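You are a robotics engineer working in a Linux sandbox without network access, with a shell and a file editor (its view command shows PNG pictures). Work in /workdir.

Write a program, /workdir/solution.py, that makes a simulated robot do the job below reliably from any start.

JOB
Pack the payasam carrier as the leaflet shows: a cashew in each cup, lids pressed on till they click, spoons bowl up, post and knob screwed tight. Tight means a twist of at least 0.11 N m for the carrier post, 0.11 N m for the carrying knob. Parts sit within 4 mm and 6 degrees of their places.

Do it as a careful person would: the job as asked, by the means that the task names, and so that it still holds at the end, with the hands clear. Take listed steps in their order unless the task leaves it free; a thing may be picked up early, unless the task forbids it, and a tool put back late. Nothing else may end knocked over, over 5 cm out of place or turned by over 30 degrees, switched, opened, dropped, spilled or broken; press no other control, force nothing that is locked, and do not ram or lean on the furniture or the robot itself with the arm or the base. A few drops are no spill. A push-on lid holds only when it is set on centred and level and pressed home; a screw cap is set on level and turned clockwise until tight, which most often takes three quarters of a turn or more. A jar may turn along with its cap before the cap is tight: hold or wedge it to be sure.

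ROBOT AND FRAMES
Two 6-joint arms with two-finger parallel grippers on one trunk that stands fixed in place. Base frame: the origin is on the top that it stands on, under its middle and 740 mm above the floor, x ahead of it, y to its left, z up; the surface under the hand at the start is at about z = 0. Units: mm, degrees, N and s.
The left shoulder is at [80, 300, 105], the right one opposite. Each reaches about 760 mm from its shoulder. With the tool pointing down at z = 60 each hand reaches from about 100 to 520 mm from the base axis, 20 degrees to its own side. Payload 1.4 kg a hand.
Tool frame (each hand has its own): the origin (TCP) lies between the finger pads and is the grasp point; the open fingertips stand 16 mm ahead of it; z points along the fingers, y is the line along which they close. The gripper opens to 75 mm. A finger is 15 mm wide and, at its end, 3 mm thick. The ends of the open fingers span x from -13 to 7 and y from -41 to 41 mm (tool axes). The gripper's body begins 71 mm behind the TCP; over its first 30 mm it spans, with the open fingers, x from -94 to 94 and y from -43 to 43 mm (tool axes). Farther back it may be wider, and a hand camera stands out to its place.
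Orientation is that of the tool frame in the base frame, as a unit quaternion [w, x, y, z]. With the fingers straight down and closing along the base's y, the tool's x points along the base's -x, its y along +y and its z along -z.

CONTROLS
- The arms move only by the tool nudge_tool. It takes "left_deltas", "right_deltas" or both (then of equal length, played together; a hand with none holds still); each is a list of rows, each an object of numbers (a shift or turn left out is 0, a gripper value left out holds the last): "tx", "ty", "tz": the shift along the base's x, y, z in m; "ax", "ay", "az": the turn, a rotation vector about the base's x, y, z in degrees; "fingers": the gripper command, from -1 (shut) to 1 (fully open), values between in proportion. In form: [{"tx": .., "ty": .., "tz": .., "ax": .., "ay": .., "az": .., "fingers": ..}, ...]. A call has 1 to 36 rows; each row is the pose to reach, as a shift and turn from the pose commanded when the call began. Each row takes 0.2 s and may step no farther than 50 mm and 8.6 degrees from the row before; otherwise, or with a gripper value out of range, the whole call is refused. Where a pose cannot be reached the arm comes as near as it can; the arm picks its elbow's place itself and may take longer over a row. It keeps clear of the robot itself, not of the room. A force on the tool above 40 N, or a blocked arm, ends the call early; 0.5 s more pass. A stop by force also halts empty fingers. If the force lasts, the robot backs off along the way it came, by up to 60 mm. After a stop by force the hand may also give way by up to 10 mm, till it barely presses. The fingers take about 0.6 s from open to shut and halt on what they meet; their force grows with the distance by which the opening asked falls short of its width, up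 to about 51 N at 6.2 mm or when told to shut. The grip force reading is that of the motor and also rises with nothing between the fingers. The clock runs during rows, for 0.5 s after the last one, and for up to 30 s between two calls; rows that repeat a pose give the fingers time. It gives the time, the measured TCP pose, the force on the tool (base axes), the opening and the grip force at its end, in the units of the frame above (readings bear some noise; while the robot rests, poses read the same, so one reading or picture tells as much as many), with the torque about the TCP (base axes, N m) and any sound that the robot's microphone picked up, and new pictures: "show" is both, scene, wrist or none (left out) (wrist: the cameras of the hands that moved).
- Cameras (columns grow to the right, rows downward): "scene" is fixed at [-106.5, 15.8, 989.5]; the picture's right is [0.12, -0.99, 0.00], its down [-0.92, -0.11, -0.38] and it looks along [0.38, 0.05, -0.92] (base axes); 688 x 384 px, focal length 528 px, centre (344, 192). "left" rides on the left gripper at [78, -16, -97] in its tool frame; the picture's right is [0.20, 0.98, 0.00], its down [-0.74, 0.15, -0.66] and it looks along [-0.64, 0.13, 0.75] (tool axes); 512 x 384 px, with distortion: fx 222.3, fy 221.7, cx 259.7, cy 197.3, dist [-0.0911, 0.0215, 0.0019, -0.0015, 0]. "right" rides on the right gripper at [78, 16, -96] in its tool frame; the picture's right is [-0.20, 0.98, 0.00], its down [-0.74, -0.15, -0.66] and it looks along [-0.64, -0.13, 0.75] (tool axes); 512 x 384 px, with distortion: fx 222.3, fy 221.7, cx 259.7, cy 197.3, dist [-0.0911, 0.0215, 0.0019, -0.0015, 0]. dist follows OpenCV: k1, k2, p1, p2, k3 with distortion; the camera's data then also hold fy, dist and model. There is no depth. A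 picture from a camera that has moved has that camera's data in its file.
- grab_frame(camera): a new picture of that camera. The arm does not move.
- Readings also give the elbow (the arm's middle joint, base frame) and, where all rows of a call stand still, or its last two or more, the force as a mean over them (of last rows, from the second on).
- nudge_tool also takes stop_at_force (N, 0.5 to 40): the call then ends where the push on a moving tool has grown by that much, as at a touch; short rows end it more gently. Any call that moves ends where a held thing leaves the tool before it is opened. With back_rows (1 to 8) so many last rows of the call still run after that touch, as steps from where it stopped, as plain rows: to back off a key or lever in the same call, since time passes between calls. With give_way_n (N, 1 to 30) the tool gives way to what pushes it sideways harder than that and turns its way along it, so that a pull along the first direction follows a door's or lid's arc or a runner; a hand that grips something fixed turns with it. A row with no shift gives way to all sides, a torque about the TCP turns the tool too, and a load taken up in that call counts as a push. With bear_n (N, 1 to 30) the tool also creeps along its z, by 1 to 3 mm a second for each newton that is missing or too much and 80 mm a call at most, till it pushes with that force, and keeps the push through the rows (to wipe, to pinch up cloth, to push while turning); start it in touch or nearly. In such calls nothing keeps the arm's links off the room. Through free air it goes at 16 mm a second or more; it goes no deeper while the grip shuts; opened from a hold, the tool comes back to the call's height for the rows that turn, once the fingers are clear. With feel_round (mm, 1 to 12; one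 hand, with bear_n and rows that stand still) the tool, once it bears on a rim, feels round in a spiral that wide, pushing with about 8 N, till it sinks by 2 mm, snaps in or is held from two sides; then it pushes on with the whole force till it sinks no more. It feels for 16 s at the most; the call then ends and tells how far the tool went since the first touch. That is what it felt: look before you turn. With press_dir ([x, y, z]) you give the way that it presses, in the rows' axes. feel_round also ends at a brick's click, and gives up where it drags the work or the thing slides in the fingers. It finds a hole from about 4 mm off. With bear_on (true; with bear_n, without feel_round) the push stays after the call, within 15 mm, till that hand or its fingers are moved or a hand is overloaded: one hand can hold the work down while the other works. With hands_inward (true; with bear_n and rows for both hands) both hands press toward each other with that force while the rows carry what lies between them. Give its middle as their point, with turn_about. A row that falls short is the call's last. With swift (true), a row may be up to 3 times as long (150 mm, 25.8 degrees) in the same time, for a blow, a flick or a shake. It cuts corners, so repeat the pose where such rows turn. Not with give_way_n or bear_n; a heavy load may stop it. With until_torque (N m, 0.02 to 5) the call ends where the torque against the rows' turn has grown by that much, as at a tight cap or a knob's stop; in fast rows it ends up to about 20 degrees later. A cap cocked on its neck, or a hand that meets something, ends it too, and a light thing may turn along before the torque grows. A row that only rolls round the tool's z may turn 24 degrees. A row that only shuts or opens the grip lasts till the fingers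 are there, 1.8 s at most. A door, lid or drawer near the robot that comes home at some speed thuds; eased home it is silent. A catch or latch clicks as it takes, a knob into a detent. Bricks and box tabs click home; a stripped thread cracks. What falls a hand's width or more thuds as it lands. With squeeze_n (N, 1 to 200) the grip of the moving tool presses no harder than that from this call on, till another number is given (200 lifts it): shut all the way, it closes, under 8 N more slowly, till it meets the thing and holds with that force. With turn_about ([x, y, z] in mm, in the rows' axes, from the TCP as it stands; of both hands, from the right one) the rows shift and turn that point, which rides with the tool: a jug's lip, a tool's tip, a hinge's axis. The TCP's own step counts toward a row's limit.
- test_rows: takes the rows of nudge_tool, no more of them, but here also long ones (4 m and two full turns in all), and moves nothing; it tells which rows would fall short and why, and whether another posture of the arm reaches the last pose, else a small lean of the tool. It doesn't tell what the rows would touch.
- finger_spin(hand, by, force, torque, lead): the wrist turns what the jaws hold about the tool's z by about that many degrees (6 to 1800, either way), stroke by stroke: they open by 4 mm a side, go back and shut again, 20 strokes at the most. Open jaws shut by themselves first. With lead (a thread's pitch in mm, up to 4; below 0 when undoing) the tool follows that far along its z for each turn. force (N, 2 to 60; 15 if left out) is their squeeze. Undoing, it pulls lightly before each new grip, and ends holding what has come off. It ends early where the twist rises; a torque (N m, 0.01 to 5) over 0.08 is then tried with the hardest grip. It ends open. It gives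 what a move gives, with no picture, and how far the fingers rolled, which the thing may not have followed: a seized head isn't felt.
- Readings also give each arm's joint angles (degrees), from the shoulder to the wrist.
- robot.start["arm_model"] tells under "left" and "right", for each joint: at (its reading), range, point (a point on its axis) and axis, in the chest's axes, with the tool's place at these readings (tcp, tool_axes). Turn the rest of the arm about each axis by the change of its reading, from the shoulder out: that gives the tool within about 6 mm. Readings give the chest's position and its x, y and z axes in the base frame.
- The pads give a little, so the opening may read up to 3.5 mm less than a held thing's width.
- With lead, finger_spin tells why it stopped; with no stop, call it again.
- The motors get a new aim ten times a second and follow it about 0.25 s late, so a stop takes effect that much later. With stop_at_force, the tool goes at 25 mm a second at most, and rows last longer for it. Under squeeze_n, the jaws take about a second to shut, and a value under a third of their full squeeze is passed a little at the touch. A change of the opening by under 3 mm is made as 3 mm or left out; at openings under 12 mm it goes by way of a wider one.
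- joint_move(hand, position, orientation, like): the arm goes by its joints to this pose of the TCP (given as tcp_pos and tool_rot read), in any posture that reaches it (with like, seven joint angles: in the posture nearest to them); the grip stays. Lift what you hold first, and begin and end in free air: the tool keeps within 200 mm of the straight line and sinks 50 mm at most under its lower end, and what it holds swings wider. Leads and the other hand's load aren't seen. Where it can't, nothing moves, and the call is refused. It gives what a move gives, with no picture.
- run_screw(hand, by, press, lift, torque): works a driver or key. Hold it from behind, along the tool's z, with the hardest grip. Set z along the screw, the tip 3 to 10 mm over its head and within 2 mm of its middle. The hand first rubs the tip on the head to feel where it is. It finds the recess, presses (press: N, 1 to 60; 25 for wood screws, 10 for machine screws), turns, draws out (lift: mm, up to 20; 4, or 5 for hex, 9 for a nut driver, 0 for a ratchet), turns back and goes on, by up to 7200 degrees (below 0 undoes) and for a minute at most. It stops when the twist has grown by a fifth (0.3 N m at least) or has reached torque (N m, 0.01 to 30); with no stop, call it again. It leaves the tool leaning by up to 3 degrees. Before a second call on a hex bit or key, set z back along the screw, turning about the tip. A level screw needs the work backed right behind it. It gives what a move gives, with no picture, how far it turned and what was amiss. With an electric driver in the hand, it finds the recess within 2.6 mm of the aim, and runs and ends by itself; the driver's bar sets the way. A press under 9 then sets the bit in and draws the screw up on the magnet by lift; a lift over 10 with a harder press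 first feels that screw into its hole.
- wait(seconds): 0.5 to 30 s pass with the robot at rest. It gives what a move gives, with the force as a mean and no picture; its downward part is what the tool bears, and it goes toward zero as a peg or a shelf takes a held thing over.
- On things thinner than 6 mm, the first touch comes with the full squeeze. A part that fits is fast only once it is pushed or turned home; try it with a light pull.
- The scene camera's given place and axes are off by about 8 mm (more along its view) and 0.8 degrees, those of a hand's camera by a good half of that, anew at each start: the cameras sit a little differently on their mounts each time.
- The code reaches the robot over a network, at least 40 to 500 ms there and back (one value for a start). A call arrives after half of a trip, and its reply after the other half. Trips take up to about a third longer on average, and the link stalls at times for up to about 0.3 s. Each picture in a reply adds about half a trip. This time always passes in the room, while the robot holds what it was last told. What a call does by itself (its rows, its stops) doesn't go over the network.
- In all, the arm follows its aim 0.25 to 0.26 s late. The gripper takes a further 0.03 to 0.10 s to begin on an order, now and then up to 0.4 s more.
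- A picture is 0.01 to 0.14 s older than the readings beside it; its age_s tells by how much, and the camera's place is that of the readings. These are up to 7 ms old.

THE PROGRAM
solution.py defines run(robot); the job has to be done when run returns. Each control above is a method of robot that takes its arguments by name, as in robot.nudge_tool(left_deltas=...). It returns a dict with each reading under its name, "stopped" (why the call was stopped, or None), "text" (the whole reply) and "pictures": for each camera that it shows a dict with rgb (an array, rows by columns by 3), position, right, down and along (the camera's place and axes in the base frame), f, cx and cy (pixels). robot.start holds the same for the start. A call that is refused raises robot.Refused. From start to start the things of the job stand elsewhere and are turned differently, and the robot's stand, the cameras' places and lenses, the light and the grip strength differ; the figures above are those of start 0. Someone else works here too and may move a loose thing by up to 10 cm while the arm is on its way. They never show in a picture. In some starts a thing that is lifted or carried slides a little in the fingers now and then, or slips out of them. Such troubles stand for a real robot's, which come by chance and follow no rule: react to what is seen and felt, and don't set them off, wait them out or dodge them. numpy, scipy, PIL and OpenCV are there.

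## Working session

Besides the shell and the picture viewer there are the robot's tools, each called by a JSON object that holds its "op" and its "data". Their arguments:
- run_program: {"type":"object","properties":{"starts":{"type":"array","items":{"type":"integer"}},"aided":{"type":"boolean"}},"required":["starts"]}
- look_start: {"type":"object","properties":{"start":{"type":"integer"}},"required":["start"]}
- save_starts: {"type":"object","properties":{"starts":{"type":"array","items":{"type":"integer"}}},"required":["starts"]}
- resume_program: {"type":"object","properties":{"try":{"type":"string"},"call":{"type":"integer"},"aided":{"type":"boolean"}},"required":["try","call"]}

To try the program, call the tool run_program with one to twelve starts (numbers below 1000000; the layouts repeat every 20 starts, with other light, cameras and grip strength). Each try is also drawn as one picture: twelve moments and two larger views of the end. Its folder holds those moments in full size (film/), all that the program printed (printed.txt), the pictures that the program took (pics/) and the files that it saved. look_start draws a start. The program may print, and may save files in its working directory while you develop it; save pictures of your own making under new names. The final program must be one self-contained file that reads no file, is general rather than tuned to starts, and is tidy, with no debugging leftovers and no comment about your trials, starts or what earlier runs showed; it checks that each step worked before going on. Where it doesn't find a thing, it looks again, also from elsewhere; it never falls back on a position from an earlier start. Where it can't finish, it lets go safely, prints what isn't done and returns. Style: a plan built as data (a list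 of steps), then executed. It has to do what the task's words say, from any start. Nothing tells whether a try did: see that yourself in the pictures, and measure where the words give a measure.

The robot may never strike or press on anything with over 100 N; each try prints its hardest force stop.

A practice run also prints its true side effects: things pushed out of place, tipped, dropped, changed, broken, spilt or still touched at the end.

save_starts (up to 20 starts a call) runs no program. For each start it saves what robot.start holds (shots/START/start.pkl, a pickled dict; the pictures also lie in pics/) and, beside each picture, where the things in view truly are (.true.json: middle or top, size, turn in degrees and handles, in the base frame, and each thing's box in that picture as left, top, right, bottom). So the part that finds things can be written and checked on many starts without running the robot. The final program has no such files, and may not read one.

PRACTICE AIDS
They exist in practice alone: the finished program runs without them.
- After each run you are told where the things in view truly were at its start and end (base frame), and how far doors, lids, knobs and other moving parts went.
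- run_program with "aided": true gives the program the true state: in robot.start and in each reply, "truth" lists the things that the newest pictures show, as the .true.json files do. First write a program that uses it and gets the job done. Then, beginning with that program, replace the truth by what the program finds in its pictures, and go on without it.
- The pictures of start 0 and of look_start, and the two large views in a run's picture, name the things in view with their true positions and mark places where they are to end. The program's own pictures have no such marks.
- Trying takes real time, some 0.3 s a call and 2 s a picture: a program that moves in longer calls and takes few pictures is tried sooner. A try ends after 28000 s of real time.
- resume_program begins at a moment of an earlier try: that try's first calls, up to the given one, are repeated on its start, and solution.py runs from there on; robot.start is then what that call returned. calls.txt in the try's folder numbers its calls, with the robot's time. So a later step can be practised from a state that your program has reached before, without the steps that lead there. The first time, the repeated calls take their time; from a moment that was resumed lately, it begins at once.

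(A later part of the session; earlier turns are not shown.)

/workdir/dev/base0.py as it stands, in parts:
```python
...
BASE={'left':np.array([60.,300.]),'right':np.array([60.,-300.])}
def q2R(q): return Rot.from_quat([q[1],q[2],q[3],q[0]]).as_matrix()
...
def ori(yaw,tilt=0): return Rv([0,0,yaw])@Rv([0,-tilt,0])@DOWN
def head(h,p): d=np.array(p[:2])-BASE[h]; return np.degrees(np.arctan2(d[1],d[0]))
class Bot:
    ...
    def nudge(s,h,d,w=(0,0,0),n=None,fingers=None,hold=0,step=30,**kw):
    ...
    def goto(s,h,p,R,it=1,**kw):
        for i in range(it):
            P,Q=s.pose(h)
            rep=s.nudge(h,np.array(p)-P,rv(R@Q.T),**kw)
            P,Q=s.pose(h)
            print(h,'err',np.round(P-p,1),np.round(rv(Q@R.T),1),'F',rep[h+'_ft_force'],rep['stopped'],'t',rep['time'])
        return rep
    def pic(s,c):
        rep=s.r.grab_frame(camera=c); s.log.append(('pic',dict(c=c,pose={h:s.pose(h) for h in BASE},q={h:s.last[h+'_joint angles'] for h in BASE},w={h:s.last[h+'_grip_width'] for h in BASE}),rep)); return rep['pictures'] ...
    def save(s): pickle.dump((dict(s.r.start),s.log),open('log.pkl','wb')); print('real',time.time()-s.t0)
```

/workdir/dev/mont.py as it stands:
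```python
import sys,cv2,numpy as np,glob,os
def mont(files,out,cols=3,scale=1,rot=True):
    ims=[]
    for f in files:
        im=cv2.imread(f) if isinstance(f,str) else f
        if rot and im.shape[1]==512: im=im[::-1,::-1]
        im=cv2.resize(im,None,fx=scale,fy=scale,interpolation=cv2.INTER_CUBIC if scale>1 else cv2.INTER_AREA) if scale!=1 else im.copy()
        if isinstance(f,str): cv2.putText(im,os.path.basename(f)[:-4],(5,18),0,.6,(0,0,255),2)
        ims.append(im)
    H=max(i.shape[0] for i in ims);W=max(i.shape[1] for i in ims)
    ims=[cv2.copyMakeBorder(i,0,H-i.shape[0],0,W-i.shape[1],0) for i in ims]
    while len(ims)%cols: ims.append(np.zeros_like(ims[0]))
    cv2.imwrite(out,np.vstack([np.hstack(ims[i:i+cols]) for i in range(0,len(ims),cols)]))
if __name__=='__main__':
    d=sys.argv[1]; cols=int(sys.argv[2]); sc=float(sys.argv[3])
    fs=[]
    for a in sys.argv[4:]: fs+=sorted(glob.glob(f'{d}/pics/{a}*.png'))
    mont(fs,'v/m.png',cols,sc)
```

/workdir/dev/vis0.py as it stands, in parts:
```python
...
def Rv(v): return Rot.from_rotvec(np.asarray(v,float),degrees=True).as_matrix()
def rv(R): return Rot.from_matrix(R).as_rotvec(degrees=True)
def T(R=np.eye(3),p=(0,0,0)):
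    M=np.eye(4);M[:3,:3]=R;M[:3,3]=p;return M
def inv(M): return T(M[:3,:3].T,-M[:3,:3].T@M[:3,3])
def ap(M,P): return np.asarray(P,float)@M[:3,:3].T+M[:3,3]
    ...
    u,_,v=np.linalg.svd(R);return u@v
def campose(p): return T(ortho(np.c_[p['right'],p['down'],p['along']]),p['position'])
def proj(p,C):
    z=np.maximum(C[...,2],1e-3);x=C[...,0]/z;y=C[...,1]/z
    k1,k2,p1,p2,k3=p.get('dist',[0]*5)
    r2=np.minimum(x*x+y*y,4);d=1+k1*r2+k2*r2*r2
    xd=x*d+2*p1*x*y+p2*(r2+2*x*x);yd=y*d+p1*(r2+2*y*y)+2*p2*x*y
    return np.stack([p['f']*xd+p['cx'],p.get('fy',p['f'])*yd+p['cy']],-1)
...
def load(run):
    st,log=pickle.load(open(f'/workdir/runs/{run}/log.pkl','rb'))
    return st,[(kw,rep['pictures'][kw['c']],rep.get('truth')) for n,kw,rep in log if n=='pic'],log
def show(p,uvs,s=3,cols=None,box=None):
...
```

View /workdir/v/m.png

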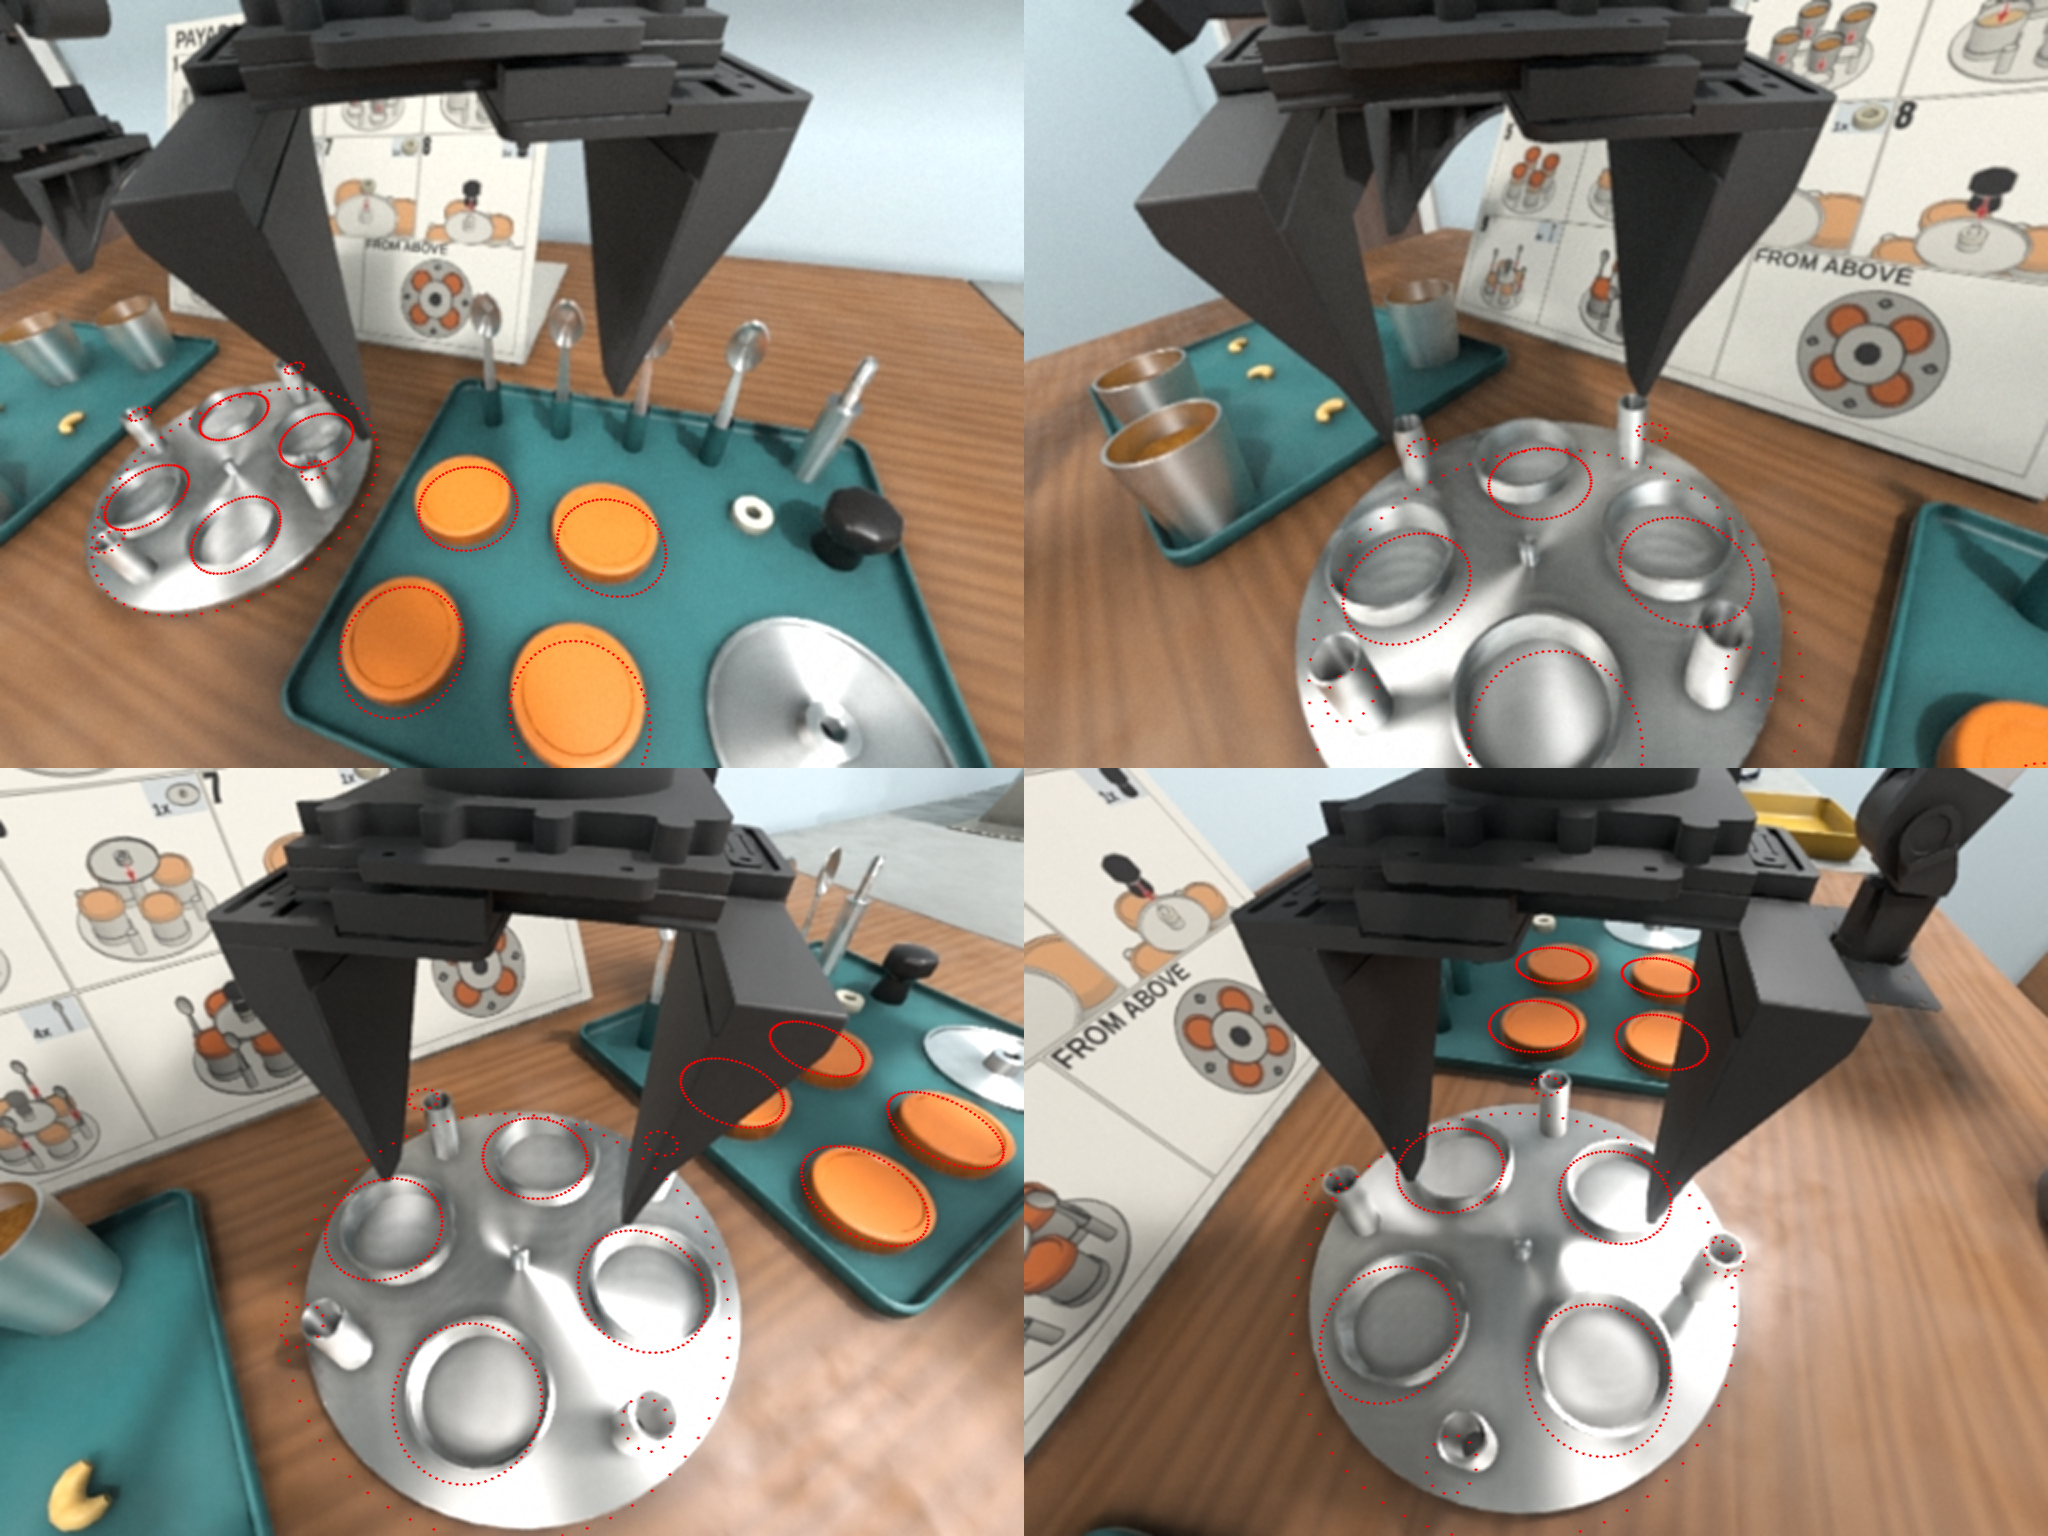

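```bash
cd /workdir; cat >> dev/vis0.py <<'E'

class Lathe:
    """profile runs bottom->outside->top; skip: indices of vertices giving no edge"""
    def __init__(s,prof,at=(0,0),skip=(),nosil=()):
        s.p=np.array(prof,float);s.at=np.array([at[0],at[1],0.]);s.skip=skip;s.nosil=nosil
    def samples(s,eye,step=3,counts=None):
        p=s.p;d=np.diff(p,axis=0);L=np.hypot(*d.T);n=np.c_[d[:,1],-d[:,0]]/L[:,None]
        e=eye-s.at;P=[];Tn=[];N=[];ids=[];cn=[]
        it=iter(counts) if counts is not None else None
        for i,(r,z) in enumerate(p):
            if r<=0 or i in s.skip: continue
            k=next(it) if it else max(12,int(2*np.pi*r/step));cn.append(k)
            a=np.arange(k)*2*np.pi/k;c,sn=np.cos(a),np.sin(a)
            m=n[max(i-1,0)]+n[min(i,len(n)-1)];m/=np.hypot(*m)
            P.append(np.c_[r*c,r*sn,np.full(k,z)]);Tn.append(np.c_[-sn,c,0*c]);N.append(np.c_[m[0]*c,m[0]*sn,np.full(k,m[1])]);ids+=[i]*k
        for i in range(len(d)):
            if n[i,0]<0.3 or i in s.nosil: continue
            k=next(it) if it else max(1,int(L[i]/step));cn.append(k)
            q=(n[i]@p[i]-n[i,1]*e[2])/n[i,0]/np.hypot(e[0],e[1])
            f=(np.arange(k)+.5)/k;rz=p[i]+f[:,None]*d[i]
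            for sg in(-1,1):
                a=np.arctan2(e[1],e[0])+sg*np.arccos(np.clip(q,-1,1));c,sn=np.cos(a),np.sin(a)
                P.append(np.c_[rz[:,0]*c,rz[:,0]*sn,rz[:,1]]);Tn.append(np.tile([d[i,0]*c,d[i,0]*sn,d[i,1]],(k,1))/L[i])
                N.append(np.tile([n[i,0]*c,n[i,0]*sn,n[i,1]] if abs(q)<1 else [0,0,np.nan],(k,1)));ids+=[100+i]*k
        return np.vstack(P)+s.at,np.vstack(Tn),np.vstack(N),np.array(ids),cn
    def hides(s,P,eye):
        o=P-s.at;d=eye-P;hit=np.zeros(len(P),bool)
        for (r0,z0),(r1,z1) in zip(s.p[:-1],s.p[1:]):
            with np.errstate(all='ignore'):
                if abs(z1-z0)<1e-6:
                    t=(z0-o[:,2])/d[:,2];r=np.hypot(o[:,0]+t*d[:,0],o[:,1]+t*d[:,1])
                    hit|=(t>0)&(t<1)&(r>=min(r0,r1))&(r<=max(r0,r1))
                else:
                    k=(r1-r0)/(z1-z0);ro=r0+k*(o[:,2]-z0);rd=k*d[:,2]
                    A=d[:,0]**2+d[:,1]**2-rd**2;B=o[:,0]*d[:,0]+o[:,1]*d[:,1]-ro*rd;C=o[:,0]**2+o[:,1]**2-ro**2
                    D=np.sqrt(B*B-A*C)
                    for t in((-B-D)/A,(-B+D)/A):
                        z=o[:,2]+t*d[:,2];hit|=(t>0)&(t<1)&(z>=min(z0,z1))&(z<=max(z0,z1))
        return hit
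def prep(p):
    if 'f32' not in p: p['f32']=cv2.GaussianBlur(np.sqrt(p['rgb'].astype(np.float32)+8)*20,(0,0),0.6)
    return p['f32']
def profiles(p,uv,nr,L,step=.5):
    s=np.arange(-L-1,L+1+step/2,step);tn=np.c_[-nr[:,1],nr[:,0]]
    acc=0
    for o in(-1,0,1):
        X=(uv+o*tn)[:,None,:]+s[None,:,None]*nr[:,None,:]
        acc=acc+cv2.remap(prep(p),X[...,0].astype(np.float32),X[...,1].astype(np.float32),cv2.INTER_CUBIC,borderMode=cv2.BORDER_REPLICATE)/3
    g=np.linalg.norm(acc[:,2:]-acc[:,:-2],axis=2)/(2*step)
    return s[1:-1],g
def edges(p,uv,nr,L,sig):
    s,g=profiles(p,uv,nr,L)
    pk=(g[:,1:-1]>g[:,:-2])&(g[:,1:-1]>=g[:,2:])&(g[:,1:-1]>4)
    sc=np.where(pk,np.sqrt(g[:,1:-1])*np.exp(-.5*(s[1:-1]/sig)**2),0)
    j=sc.argmax(1)+1;i=np.arange(len(uv));a,b,c=g[i,j-1],g[i,j],g[i,j+1]
    off=s[j]+.5*np.clip(.5*(a-c)/np.minimum(a-2*b+c,-1e-6),-1,1)
    return off,np.where(sc.max(1)>0,b,0)
def fingermask(pics):
    m=np.max([p['rgb'].max(2) for p in pics],0)
    return m
E
cat > dev/ba1.py <<'E'
import sys; sys.path.insert(0,'/workdir/dev')
from vis0 import *
from mont import mont
st,pics,log=load('003_start0')
masks={}
for c in('left','right'):
    ps=[p for kw,p,_ in pics if kw['c']==c and kw['w'][c]>70]
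    m=np.percentile([p['rgb'].max(2) for p in ps],95,axis=0)<100
    m[:150]=0
    masks[c]=cv2.dilate(m.astype(np.uint8),np.ones((7,7)))
G=dict(Rb=96,zb=5,rr=41,ri=24,ro=25.5,zr=18,tr=78,ti=5.5,to=6.7,zt=43,sr=3,zs=16,lr=29.5,lz=16.5)
names=list(G)
def model(g):
    S=[Lathe([(g['Rb'],0),(g['Rb'],g['zb']),(0,g['zb'])],(315,70),skip=(0,),nosil=(0,))]
    for sx in(-1,1):
        for sy in(-1,1): S.append(Lathe([(g['ro'],g['zb']),(g['ro'],g['zr']),(g['ri'],g['zr']),(g['ri'],g['zb'])],(315+sx*g['rr'],70+sy*g['rr'])))
    for a in range(4): S.append(Lathe([(g['to'],g['zb']),(g['to'],g['zt']),(g['ti'],g['zt']),(g['ti'],g['zb'])],(315+g['tr']*np.cos(a*np.pi/2),70+g['tr']*np.sin(a*np.pi/2)),skip=(3,)))
    S.append(Lathe([(g['sr'],g['zb']),(g['sr'],g['zs']),(0,g['zs'])],(315,70)))
    for x in(253,337):
        for y in(-95,-180): S.append(Lathe([(g['lr'],4),(g['lr'],g['lz']),(0,g['lz'])],(x,y)))
    return S
def samp(S,eye,cn=None):
    o=[s.samples(eye,3,None if cn is None else cn[i]) for i,s in enumerate(S)]
    return [np.concatenate([x[k] for x in o]) for k in range(3)]+[np.concatenate([x[3]+1000*i for i,x in enumerate(o)]),[x[4] for x in o]]
def pert(M,x): return M@T(Rv(x[3:6]),x[:3])
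def observe(S,kw,p,M):
    P,Tn,N,ids,cn=samp(S,M[:3,3])
    C=ap(inv(M),P);uv=proj(p,C);t=proj(p,ap(inv(M),P+.1*Tn))-uv;t/=np.linalg.norm(t,axis=1)[:,None]+1e-9;nr=np.c_[-t[:,1],t[:,0]]
    ok=(C[:,2]>20)&(uv>4).all(1)&(uv[:,0]<507)&(uv[:,1]<379)&np.isfinite(N[:,2])
    ui=np.clip(uv.round().astype(int),0,[511,383]);ok&=masks[kw['c']][ui[:,1],ui[:,0]]==0
    for s in S: ok[ok]=~s.hides(P[ok]+.3*N[ok],M[:3,3])
    return ok,uv,nr,ids,cn
def coarse(S,kw,p,M):
    im=prep(p);gx=cv2.Sobel(im,-1,1,0)/8;gy=cv2.Sobel(im,-1,0,1)/8
    ok,uv,nr,ids,cn=observe(S,kw,p,M);P=samp(S,M[:3,3])[0][ok];nr=nr[ok]
    maps=np.array([cv2.GaussianBlur(np.minimum(np.linalg.norm(gx*np.cos(a)+gy*np.sin(a),axis=2),20)-np.minimum(np.linalg.norm(-gx*np.sin(a)+gy*np.cos(a),axis=2),20),(0,0),1.5) for a in np.arange(8)*np.pi/8])
    b=np.round(np.arctan2(nr[:,1],nr[:,0])/np.pi*8).astype(int)%8
    def sc(x):
        u=np.clip(proj(p,ap(inv(pert(M,x)),P)).round().astype(int),0,[511,383]);return maps[b,u[:,1],u[:,0]].mean()
    rng=np.random.default_rng(0);X=rng.normal(size=(3000,6))*[5,5,5,2.5,2.5,2.5]
    for k in range(8):
        v=np.array([sc(x) for x in X]);E=X[np.argsort(-v)[:25]]
        X=np.vstack([E,rng.multivariate_normal(E.mean(0),np.cov(E.T)*1.2,500)])
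    return pert(M,E[0])
if __name__=='__main__':
    use=[5,6,7,8,9,15,16,17,18,19]
    S=model(G);Ms={i:coarse(S,pics[i][0],pics[i][1],campose(pics[i][1])) for i in use}
    ng=len(names)
    for it in range(25):
        H=np.zeros((ng+6*len(use),)*2);bb=np.zeros(len(H));S=model(G);Sp=[model({**G,n:G[n]+.01}) for n in names];rs=[]
        sig=max(1.0,3*.85**it)
        for k,i in enumerate(use):
            kw,p,_=pics[i];M=Ms[i]
            ok,uv,nr,ids,cn=observe(S,kw,p,M);uv=uv[ok];nr=nr[ok]
            off,g=edges(p,uv,nr,np.ceil(2.5*sig),sig)
            w=np.minimum(g/15,1)/(1+(off/(.5*sig))**2)
            J=np.zeros((len(uv),len(H)));P=samp(S,M[:3,3],cn)[0][ok]
            for j in range(ng): J[:,j]=((proj(p,ap(inv(M),samp(Sp[j],M[:3,3],cn)[0][ok]))-uv)*nr).sum(1)/.01
            for j in range(6): J[:,ng+6*k+j]=((proj(p,ap(inv(pert(M,np.eye(6)[j]*.01)),P))-uv)*nr).sum(1)/.01
            H+=J.T@(J*w[:,None]);bb+=J.T@(w*off);rs.append(np.median(abs(off[g>0])))
        H+=np.eye(len(H))*.01;H[0,0]+=1e6
        x=np.linalg.solve(H,bb)
        for j,n in enumerate(names): G[n]+=x[j]
        for k,i in enumerate(use): Ms[i]=pert(Ms[i],x[ng+6*k:][:6])
    print({k:round(v,2) for k,v in G.items()},np.round(rs,2))
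    S=model(G);ims=[]
    for i in use:
        kw,p,_=pics[i];D=inv(campose(p))@Ms[i]
        print(i,kw['c'],np.round(Ms[i][:3,3]-p['position'],1),np.round(rv(Ms[i][:3,:3]@campose(p)[:3,:3].T),2),'cam frame',np.round(D[:3,3],1),np.round(rv(D[:3,:3]),2),kw['q'][kw['c']])
        ok,uv,*_=observe(S,kw,p,Ms[i])
        if i in(8,16): ims.append(show(p,[uv[ok]],3,box=(130,160,512,384)))
    mont(ims,'/workdir/v/m.png',1,rot=False)
    pickle.dump((G,Ms),open('/workdir/dev/ba1.pkl','wb'))
E
time python3 dev/ba1.py
```

```text
{'Rb': np.float64(96.0), 'zb': np.float64(5.97), 'rr': np.float64(40.05), 'ri': np.float64(24.81), 'ro': np.float64(24.91), 'zr': np.float64(18.97), 'tr': np.float64(78.03), 'ti': np.float64(6.69), 'to': np.float64(7.28), 'zt': np.float64(43.32), 'sr': np.float64(3.56), 'zs': np.float64(17.05), 'lr': np.float64(28.67), 'lz': np.float64(15.37)} [0.33 0.32 0.39 0.48 0.47 0.28 0.33 0.36 0.41 0.4 ]
5 right [-1.5 -5.2 -2.7] [ 0.75  1.62 -1.82] cam frame [-4.6 -4.  -0.7] [ 1.24 -0.65  2.14] [34.8, 2.8, 0.0, 107.1, 60.7, 90.8, 4.4]
6 right [-0.5 -4.2 -3.2] [ 0.83  1.69 -1.73] cam frame [-3.9 -3.6  0.5] [ 1.26 -0.55  2.15] [34.7, 2.5, 0.0, 92.6, 74.5, 90.8, 4.2]
7 right [ 0.2 -6.2 -5.1] [-0.47  2.03 -1.39] cam frame [-5.  -6.2 -1.3] [ 1.69 -0.8   1.67] [54.3, 18.5, 0.0, 77.0, 64.3, 89.7, -0.6]
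8 right [ 1.4 -6.9 -5.5] [-0.62  2.1  -1.29] cam frame [-6.3 -6.3 -0.9] [ 1.85 -0.75  1.58] [55.5, 29.6, 0.0, 70.5, 59.6, 90.0, 0.3]
9 right [-0.2 -6.4 -6.7] [-0.45  2.12 -0.21] cam frame [-5.2 -6.8 -3.6] [ 1.76 -0.24  1.27] [55.7, -1.2, 0.0, 104.1, 37.1, 90.6, 0.7]
15 left [-6.3  0.4  3.4] [ 1.47 -0.64  1.05] cam frame [-2.8 -1.1 -6.5] [0.12 1.83 0.56] [40.1, 12.9, 0.0, 83.5, 73.8, 90.0, -0.2]
16 left [-3.7  0.2  4. ] [ 1.5  -0.85  0.88] cam frame [-1.7  0.1 -5.2] [0.03 1.88 0.47] [42.0, 24.5, 0.0, 82.7, 72.7, 90.0, 0.0]
17 left [-4.2 -2.   1.8] [ 1.52 -0.57  0.51] cam frame [-1.1 -2.3 -4.3] [-0.88  1.36  0.51] [37.5, 21.7, 0.0, 86.5, 71.7, 89.9, 37.6]
18 left [-1.3  2.8  6.4] [ 1.51 -0.62  1.08] cam frame [-0.8  2.  -6.8] [ 1.36  1.4  -0.24] [47.3, 21.4, 0.0, 87.0, 71.9, 89.7, -43.3]
19 left [-7.1  3.7  0.7] [ 1.09 -0.22  0.9 ] cam frame [-0.6 -2.  -7.8] [0.3  1.22 0.68] [42.4, -15.5, 0.0, 125.9, 39.4, 90.6, 0.4]
real	0m19.127s
user	0m31.145s
sys	0m0.216s
```

View /workdir/v/m.png

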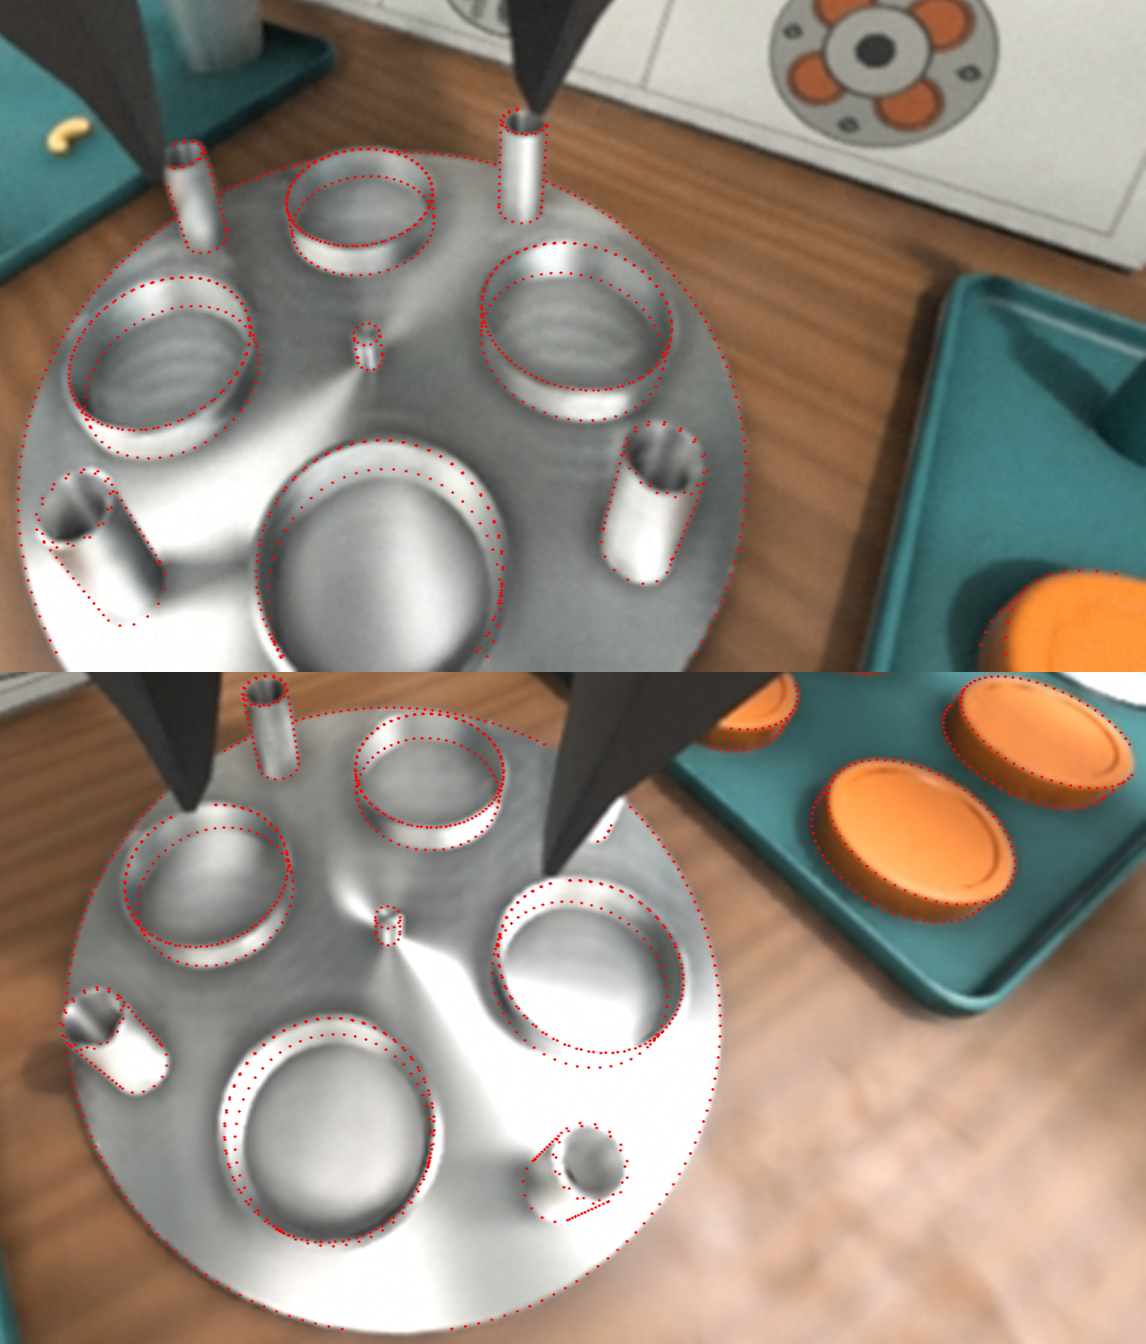

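```bash
cd /workdir; cat > dev/kin.py <<'E'
JOINTS=[0,1,3,4,5,6]
def turn_mats(axis,deg):
    K=np.cross(np.eye(3),axis); a=np.radians(deg)[...,None,None]
    return np.eye(3)+np.sin(a)*K+(1-np.cos(a))*(K@K)
class Chain:
    def __init__(s,m,chest):
        s.at=np.array(m['at'])[JOINTS]; s.lo,s.hi=np.array(m['range'])[JOINTS].T
        s.axis=np.array(m['axis'])[JOINTS]; s.axis/=np.linalg.norm(s.axis,axis=1)[:,None]
        s.point=np.array(m['point'])[JOINTS]+chest; s.tcp=np.array(m['tcp'])+chest; s.R=np.array(m['tool_axes']).T
    def fk(s,q):
        R=np.broadcast_to(np.eye(3),q.shape[:-1]+(3,3)); t=np.zeros(q.shape[:-1]+(3,)); A=[];C=[]
        for j in range(6):
            A.append(R@s.axis[j]);C.append(R@s.point[j]+t)
            R=R@turn_mats(s.axis[j],q[...,j]-s.at[j]); t=C[-1]-R@s.point[j]
        return R@s.tcp+t,R@s.R,np.stack(A,-2),np.stack(C,-2)
    def ik(s,p,R):
        p=np.atleast_2d(p);R=R.reshape(-1,3,3)
        d=p-s.point[0]; q=np.tile([0,15,90,65,90,0.],(len(p),1)); h=np.degrees(np.arctan2(d[:,1],d[:,0]))
        q[:,0]=h*s.axis[0,2]; q[:,5]=((np.degrees(np.arctan2(-R[:,0,1],R[:,1,1]))-h+180)%360-180)*s.axis[5,2]
        for _ in range(20):
            P,Q,A,C=s.fk(q); e=np.c_[p-P,200*Rot.from_matrix(R@Q.transpose(0,2,1)).as_rotvec()]
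            J=np.concatenate([np.cross(A,P[:,None]-C),200*A],2)
            dq=np.degrees(np.linalg.solve(J@J.transpose(0,2,1)+30*np.eye(6),J@e[...,None]))[...,0]
            q=q+np.clip(dq,-15,15)
        m=np.minimum(q-s.lo,s.hi-q); m[:,2]-=20
        return q,np.where(np.linalg.norm(e,axis=1)<1,m.min(1),-99)
E
cat dev/base0.py dev/kin.py > /tmp/t.py; cat >> /tmp/t.py <<'E'
s=pickle.load(open('/workdir/shots/0/start.pkl','rb'))
for h in('left','right'):
    c=Chain(s['arm_model'][h],np.array([0,0,105.]))
    st,log=pickle.load(open('/workdir/runs/003_start0/log.pkl','rb'))
    for n,kw,rep in log[::7]:
        if n=='nudge' and kw['h']==h:
            q=np.array(rep[h+'_joint angles'])[JOINTS];P,R,_,_=c.fk(q)
            print(h,q,np.round(P-rep[h+'_tcp_pos'],1),np.round(rv(R@q2R(rep[h+'_tool_rot']).T),2),np.round(c.ik(np.array(rep[h+'_tcp_pos']),q2R(rep[h+'_tool_rot']))[0]-q,1))
    for r in (380,400,420,440,460): print(r,c.ik(np.r_[BASE[h]+[r,0],60],ori(0,0)))
E
python3 /tmp/t.py
cat dev/base0.py dev/kin.py > solution.py; cat >> solution.py <<'E'
def run(robot):
    b=Bot(robot); tr=robot.start['truth']
    ch={h:Chain(robot.start['arm_model'][h],np.array([0,0,105.])) for h in BASE}
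    def f(n): return [np.array(t['centre']) for t in tr if t['name']==n]
    car=f('carrier base')[0]; kp=f('keeper plate')[0]; rng=np.random.default_rng(int(car[1])+1000)
    def view(h,p,dyaw,t,safe=None):
        p=np.array(p,float); R=ori(head(h,p)+dyaw,t)
        if ch[h].ik(p,R)[1][0]<3: return False
        b.goto(h,p,R,hold=1); b.pic(h); return True
    for h,sg in (('right',-1),('left',1)):
        view(h,[300,300*sg,200],0,15); view(h,[300,300*sg,260],-25*sg*-1,55)
        for g in (0.33,-0.33,-1,1): b.nudge(h,[0,0,0],fingers=g,hold=3); b.pic(h)
    # each hand sees the other
    b.goto('left',[300,120,230],ori(-80,55)); 
    for y in (0,45,90):
        b.goto('right',[290,-40,190],ori(y,15)); b.pic('left'); b.pic('right')
    b.goto('left',[300,330,200],ori(0,15))
    h='right'
    for dx,dy,z,dyaw,t in [(20,60,170,0,15),(90,0,140,0,10),(120,-17,135,0,15),(120,-17,135,50,20),(120,-17,135,-50,20),(95,-15,130,0,30),(70,50,130,0,10),(50,50,80,0,10),(50,0,75,0,35),(0,0,70,0,0),(0,0,50,0,10),(0,0,50,50,20),(0,0,50,-50,20),(-10,100,50,0,0),(-10,100,45,0,25),(30,140,60,0,10),(60,140,90,-20,30),(60,140,150,0,10)]:
        view(h,[kp[0]+dx,kp[1]+dy,z],dyaw,t)
    for h in('right','left'):
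        n=0
        if h=='left':
            b.goto('right',[250,-330,190],ori(0,15))
            for c in f('payasam cup')[:3]:
                for dyaw,t,z in[(0,5,100),(45,25,100)]: view(h,[c[0]-10,c[1],z],dyaw,t)
        b.goto(h,[car[0]-30,car[1]+(-40 if h=='right' else 40),150],ori(head(h,car),20))
        while n<14:
            n+=view(h,np.r_[car[:2]+rng.uniform(-45,45,2),rng.uniform(85,150)],rng.uniform(-60,60),rng.uniform(0,28))
    b.save()
E
```

```text
left [42.1 23.8 82.9 72.8 90.1 -0.3] [-0.1  0.2 -0.3] [0.05 0.05 0.06] [[ 0. -0. -0. -0. -0. -0.]]
left [ 47.3  21.4  87.   71.9  89.7 -43.3] [ 0.  -0.3 -0.1] [ 0.01 -0.07  0.05] [[-0.  -0.  -0.   0.1 -0.1 -0.1]]
380 (array([[4.05281270e-03, 3.53032062e+01, 7.30556301e+01, 7.16476608e+01,
        8.99971224e+01, 2.55514675e-04]]), array([16.3523392]))
400 (array([[3.93959029e-03, 4.06030036e+01, 6.43406539e+01, 7.50628396e+01,
        8.99971224e+01, 1.42292260e-04]]), array([12.93716044]))
420 (array([[3.83612850e-03, 4.67121453e+01, 5.38175107e+01, 7.94768410e+01,
        8.99971224e+01, 3.88304680e-05]]), array([8.52315896]))
440 (array([[ 3.74121733e-03,  5.46791945e+01,  3.93579514e+01,
         8.59693512e+01,  8.99971224e+01, -5.60807027e-05]]), array([2.03064877]))
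460 (array([[ 3.65838955e-03,  7.33369974e+01,  5.26421102e+00,
         1.03622406e+02,  8.99971388e+01, -1.94006919e-04]]), array([-99.]))
right [ 1.6  1.7 91.2 77.6 89.9  1.4] [0.2 0.6 0.2] [ 0.01 -0.09 -0.02] [[-0.1  0.   0.   0.  -0.  -0.1]]
right [  5.7 -20.3 116.4  58.9  92.6   5.3] [ 0.1  0.2 -0.2] [ 0.07 -0.06  0.08] [[ 0.   0.  -0.1  0.1  0.1  0. ]]
right [54.1 18.  77.1 65.5 89.7  0.2] [ 0.2 -0.5 -0.4] [-0.08  0.   -0.12] [[ 0.   0.  -0.1  0.  -0.1 -0.1]]
right [ 55.7  -1.2 104.1  37.1  90.6   0.7] [ 0.1 -0.2 -0.4] [-0.06  0.01 -0.1 ] [[ 0.  -0.  -0.   0.  -0.1 -0.1]]
380 (array([[-3.24036914e-03,  3.52950002e+01,  7.30458874e+01,
         7.16605385e+01,  9.00049539e+01, -1.25522289e-04]]), array([16.33946149]))
400 (array([[-3.15644017e-03,  4.05930220e+01,  6.43331526e+01,
         7.50752515e+01,  9.00049539e+01, -4.15933121e-05]]), array([12.92474847]))
420 (array([[-3.07974666e-03,  4.66995021e+01,  5.38139375e+01,
         7.94879865e+01,  9.00049539e+01,  3.51001992e-05]]), array([8.51201347]))
440 (array([[-3.00939163e-03,  5.46605458e+01,  3.93647948e+01,
         8.59760856e+01,  9.00049539e+01,  1.05455228e-04]]), array([2.02391445]))
460 (array([[-2.95418045e-03,  7.33284828e+01,  5.19647054e+00,
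         1.03642469e+02,  9.00049473e+01,  1.07491183e-04]]), array([-99.]))
```

{"op": "run_program", "data": {"starts": [12,3], "aided": true}}

```text
start 12: the program ran to its end; ended at 189 s after 142 calls; force stops 0; side effects: none; picture: runs/004_start12/film.png
truly, at the start (base frame, mm): carrier base middle [315.0, 20.0, 22.0], turned -90.0 degrees; payasam cup middle [287.0, 192.0, 32.0], turned 122.0 degrees; payasam spoon middle [414.0, -140.0, 56.0], turned -90.0 degrees; payasam cup middle [265.0, 280.0, 32.0], turned 90.0 degrees; fried cashew middle [223.0, 341.0, 9.0], turned 4.0 degrees; payasam spoon middle [414.0, -190.0, 56.0], turned -90.0 degrees; payasam cup middle [375.0, 190.0, 32.0], turned 90.0 degrees; fried cashew middle [320.0, 304.0, 9.0], turned 25.0 degrees; payasam spoon middle [414.0, -240.0, 56.0], turned -90.0 degrees; payasam cup middle [375.0, 280.0, 32.0], turned 90.0 degrees; fried cashew middle [428.0, 318.0, 9.0], turned 134.0 degrees; payasam spoon middle [414.0, -290.0, 56.0], turned -90.0 degrees; keeper plate middle [265.0, -333.0, 10.0], turned 90.0 degrees; thick washer middle [350.0, -298.0, 8.0], turned 90.0 degrees; cup lid middle [253.0, -145.0, 10.0], turned 90.0 degrees; cup lid middle [253.0, -230.0, 10.0], turned 90.0 degrees
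truly, at the end (base frame, mm): carrier base middle [315.0, 20.0, 22.0], turned -90.0 degrees; payasam cup middle [287.0, 192.0, 32.0], turned 122.0 degrees; payasam spoon middle [414.0, -140.0, 56.0], turned -90.0 degrees; payasam spoon middle [414.0, -190.0, 56.0], turned -90.0 degrees; payasam cup middle [375.0, 190.0, 32.0], turned 90.0 degrees; payasam spoon middle [414.0, -240.0, 56.0], turned -90.0 degrees; payasam cup middle [375.0, 280.0, 32.0], turned 90.0 degrees; fried cashew middle [428.0, 318.0, 9.0], turned 134.0 degrees; payasam spoon middle [414.0, -290.0, 56.0], turned -90.0 degrees; keeper plate middle [265.0, -333.0, 10.0], turned 90.0 degrees; thick washer middle [350.0, -298.0, 8.0], turned 90.0 degrees; cup lid middle [253.0, -145.0, 10.0], turned 90.0 degrees; cup lid middle [253.0, -230.0, 10.0], turned 90.0 degrees; cup lid middle [337.0, -145.0, 10.0], turned 90.0 degrees; cup lid middle [337.0, -230.0, 10.0], turned 90.0 degrees; carrier post middle [413.0, -350.0, 50.0], turned 90.0 degrees
3  0.8 -9. ] [-0.   1.   0.6] F [5.7, 6.3, 1.5] None t 100.5
right err [-2.7  1.2  6.2] [ 0.4 -1.  -0.3] F [-5.4, -6.1, -4.1] None t 102.4
right err [ 3.5 -0.7 -5.4] [0.1 0.6 0.5] F [-2.1, -5.6, -2.7] None t 105.3
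right err [-3.6  1.   5.7] [ 0.3 -0.2 -0.5] F [-5.2, -5.0, -2.7] None t 109.0
right err [ 0.2  4.  -4.9] [0.9 0.4 1. ] F [1.9, 2.0, 0.1] None t 112.1
right err [ 6.2 -4.2 -0.4] [-0.4 -0.6 -1.7] F [4.3, 4.7, 1.0] None t 115.4
right err [-3.  -4.3  5.5] [ 0.4 -0.2  0.1] F [-3.4, -6.2, -3.1] None t 117.1
right err [-4.5  5.9 -1.8] [ 1.  -0.2  1.4] F [-3.3, -5.6, -4.6] None t 121.8
right err [ 4.  -3.9  1.5] [-0.  -1.3 -1.2] F [-3.2, -5.0, -2.4] None t 125.1
right err [-4.6  1.5  1.2] [0.4 0.9 1.4] F [-3.8, -6.1, -2.2] None t 128.2
right err [ 6.5  1.2 -7.6] [-0.3 -0.7 -1.1] F [0.2, -1.6, -1.3] None t 131.1
right err [-3.4  0.5  1.4] [-0.1  0.3  0.9] F [-0.4, 1.9, -3.3] None t 134.6
left err [0.5 2.3 1.5] [-0.4 -0.1  0.2] F [1.5, 1.3, 1.3] None t 136.8
left err [-0.3 -0.9 -2.8] [0.  1.5 0. ] F [3.3, -1.2, 2.0] None t 139.5
left err [-0.2 -1.5  0. ] [ 0.1 -0.7  0.7] F [-2.8, -0.6, -2.9] None t 141.8
left err [0.3 1.  1.1] [-0.4  0.  -0.6] F [2.5, 0.5, 2.5] None t 144.5
left err [-1.   3.5 -0.6] [ 0.2 -0.9  0.8] F [-5.5, 2.2, -2.3] None t 147.6
left err [ 1.6 -2.4 -1.7] [-0.5  1.  -0.9] F [3.7, -0.9, 0.9] None t 150.3
left err [-1.3  0.8  0.4] [-0.5 -0.9  0.9] F [-0.8, 1.1, -1.8] None t 153.7
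left err [-2.7 -1.   1.2] [ 0.5  0.3 -0.4] F [-4.4, 3.8, -2.6] None t 155.4
left err [ 0.5 -2.7  0.5] [-0.8  0.3 -0.2] F [-3.9, 3.6, -2.0] None t 157.1
left err [ 3.6  1.4 -2. ] [ 0.6  0.7 -0.4] F [3.8, -2.1, 2.0] None t 159.8
left err [-0.9  2.1  3.1] [-0.4 -0.5  1. ] F [-0.7, 2.1, -1.2] None t 162.8
left err [ 0.1 -0.4  0.7] [-0.5  0.6 -0.4] F [-4.8, 8.3, -4.7] None t 164.5
left err [-3.  -3.  -0.9] [-0.5  0.6 -1. ] F [-4.1, 3.5, -3.5] None t 168.8
left err [ 5.4 -1.4 -1.9] [ 0.2 -1.   1.3] F [3.2, -3.7, 1.0] None t 172.9
left err [-7.7  5.9 -0.4] [ 0.7  0.6 -0.4] F [-3.1, 1.3, -1.9] None t 174.6
left err [ 5.8 -2.3  1.9] [-1.4 -0.  -0.6] F [-2.0, 2.8, -1.2] None t 176.4
left err [ 0.2 -1.3 -2.7] [ 1.   0.2 -0. ] F [3.3, -3.9, 1.4] None t 178.5
left err [-1.7  1.9  2.1] [-1.3 -0.5  0.2] F [-4.1, 4.3, -2.4] None t 180.8
left err [-1.4 -1.1  0.7] [-0.   0.8 -0.4] F [-3.2, 2.3, -1.8] None t 183.7
left err [ 3.5  1.8 -3.3] [0.8 0.1 1.6] F [4.0, -2.5, 1.6] None t 186.6
left err [-0.9 -2.7  0.7] [-0.1 -0.2 -1.3] F [3.5, -2.5, 2.8] None t 188.3
real 151.78847551345825

start 3: the program ran to its end; ended at 166 s after 142 calls; force stops 0; side effects: none; picture: runs/004_start3/film.png
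truly, at the start (base frame, mm): carrier base middle [265.0, 20.0, 22.0], turned -90.0 degrees; payasam cup middle [238.0, 165.0, 32.0], turned 67.0 degrees; payasam spoon middle [364.0, -140.0, 56.0], turned -90.0 degrees; payasam cup middle [235.0, 263.0, 32.0], turned -178.0 degrees; fried cashew middle [327.0, 333.0, 9.0], turned -21.0 degrees; payasam spoon middle [364.0, -190.0, 56.0], turned -90.0 degrees; payasam cup middle [325.0, 190.0, 32.0], turned 90.0 degrees; fried cashew middle [273.0, 401.0, 9.0], turned 135.0 degrees; payasam spoon middle [364.0, -240.0, 56.0], turned -90.0 degrees; payasam cup middle [325.0, 280.0, 32.0], turned 90.0 degrees; fried cashew middle [224.0, 325.0, 9.0], turned -7.0 degrees; payasam spoon middle [364.0, -290.0, 56.0], turned -90.0 degrees; keeper plate middle [215.0, -333.0, 10.0], turned 90.0 degrees; thick washer middle [300.0, -298.0, 8.0], turned 90.0 degrees; cup lid middle [203.0, -145.0, 10.0], turned 90.0 degrees; cup lid middle [203.0, -230.0, 10.0], turned 90.0 degrees
truly, at the end (base frame, mm): carrier base middle [211.0, 35.0, 22.0], turned -90.0 degrees; payasam cup middle [238.0, 165.0, 32.0], turned 67.0 degrees; payasam spoon middle [364.0, -140.0, 56.0], turned -90.0 degrees; payasam cup middle [235.0, 263.0, 32.0], turned -178.0 degrees; fried cashew middle [327.0, 333.0, 9.0], turned -21.0 degrees; payasam spoon middle [364.0, -190.0, 56.0], turned -90.0 degrees; payasam cup middle [325.0, 190.0, 32.0], turned 90.0 degrees; fried cashew middle [273.0, 401.0, 9.0], turned 135.0 degrees; payasam spoon middle [364.0, -240.0, 56.0], turned -90.0 degrees; payasam cup middle [325.0, 280.0, 32.0], turned 90.0 degrees; fried cashew middle [224.0, 325.0, 9.0], turned -7.0 degrees; payasam spoon middle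 [364.0, -290.0, 56.0], turned -90.0 degrees; keeper plate middle [215.0, -333.0, 10.0], turned 90.0 degrees; thick washer middle [300.0, -298.0, 8.0], turned 90.0 degrees; cup lid middle [203.0, -145.0, 10.0], turned 90.0 degrees; cup lid middle [203.0, -230.0, 10.0], turned 90.0 degrees
ght err [ 0.1  0.  -3.4] [0.6 0.3 0.9] F [-7.3, -9.7, -5.9] None t 87.1
right err [ 3.4 -0.1 -3.2] [-1.   0.1 -1.6] F [3.0, 4.6, 1.5] None t 89.8
right err [-3.3  0.3  3.2] [ 1.  -0.3  0.7] F [-3.6, -5.2, -2.9] None t 91.4
right err [2.5 1.5 3.4] [ 0.9 -0.   0.5] F [2.1, 2.0, 2.1] None t 94.0
right err [-2.3 -2.1 -2.8] [-0.7 -1.1 -0.8] F [-5.5, -5.7, -4.0] None t 97.4
right err [ 2.   4.  -3.6] [0.7 0.1 1. ] F [2.3, 3.8, 0.6] None t 100.3
right err [ 2.8 -1.1  0.2] [-0.3 -0.5 -1.5] F [2.0, 3.0, 1.3] None t 103.3
right err [-2.9 -4.6  2.8] [ 0.4 -0.1  0.3] F [-5.0, -8.5, -4.8] None t 104.9
right err [-3.1  3.4  0.7] [ 0.9 -0.1  1.1] F [-3.6, -4.7, -2.5] None t 109.6
right err [ 2.3 -1.6 -0.6] [ 0.1  0.  -1.5] F [-4.6, -6.3, -2.9] None t 111.6
right err [ 0.1  1.1 -1.7] [-1.1  0.4  0.6] F [1.5, 0.8, 0.4] None t 113.8
right err [-1.5  1.  -1.6] [-0.1 -0.9 -0.5] F [-2.1, 1.6, -3.5] None t 116.9
left err [-1.   0.7  3.2] [-0.1  0.3  0.5] F [0.8, -0.8, 1.7] None t 119.1
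left err [-0.7 -0.1 -3.3] [ 0.2  1.1 -0.3] F [0.7, -2.0, -0.2] None t 121.5
left err [-0.7  1.4 -2.3] [ 0.2 -0.9  0.6] F [-2.4, -0.2, -0.8] None t 123.4
left err [ 3.4 -3.2  3.3] [-0.9 -0.1 -0.5] F [2.9, -0.6, 2.2] None t 125.8
left err [-3.   4.2 -2.1] [ 0.7 -0.9  0.5] F [-4.5, 3.1, -2.1] None t 128.6
left err [ 1.  -2.7  0.1] [-0.3  1.  -0.8] F [3.5, -0.8, 1.7] None t 131.1
left err [1.  2.8 0. ] [-0.7 -0.6  1.3] F [-2.2, 5.7, -4.5] None t 134.1
left err [-0.1  1.2  0.9] [-0.4 -0.1 -0.9] F [-3.5, 6.2, -2.8] None t 135.5
left err [-2.4 -5.2 -2.2] [ 0.2  1.3 -0.5] F [4.1, -4.3, 2.4] None t 137.4
left err [ 3.7  3.  -0.4] [0.1 0.2 1.4] F [3.1, -2.2, 0.7] None t 140.4
left err [-2.3 -0.5  2.5] [-1.2 -0.5 -1.1] F [-2.6, 4.9, -1.2] None t 142.8
left err [ 0.3 -1.1 -2.2] [ 1.4 -0.3  0.5] F [3.5, -3.2, 1.8] None t 144.9
left err [-1.5  0.2 -4.3] [-0.1  0.6 -0.2] F [-0.8, 0.6, -2.5] None t 146.3
left err [2.  0.1 4.9] [ 0.1 -0.3 -0.2] F [1.9, -2.1, 1.1] None t 148.7
left err [0.4 3.3 2.1] [-0.2 -1.3 -0.1] F [-3.4, 6.3, -4.4] None t 150.4
left err [-1.5 -3.2 -4. ] [1.5 0.5 0.5] F [0.9, -3.9, 3.0] None t 153.2
left err [-0.2  1.   5. ] [-1.8  0.  -0.2] F [-3.5, 5.1, -4.2] None t 154.7
left err [-1.5 -3.6 -2.1] [-0.7  0.8 -1. ] F [-2.1, 2.2, -1.0] None t 158.7
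left err [ 5.2 -1.  -0.8] [ 0.1 -1.   1.1] F [1.7, -3.4, 1.2] None t 162.7
left err [-6.2  5.9  2.2] [ 0.6  0.2 -0.1] F [-3.1, 0.7, -0.8] None t 164.2
left err [ 1.7 -1.5 -0.2] [-1.1  0.4 -0.4] F [-3.0, 7.0, -3.5] None t 165.9
real 143.6209225654602
```

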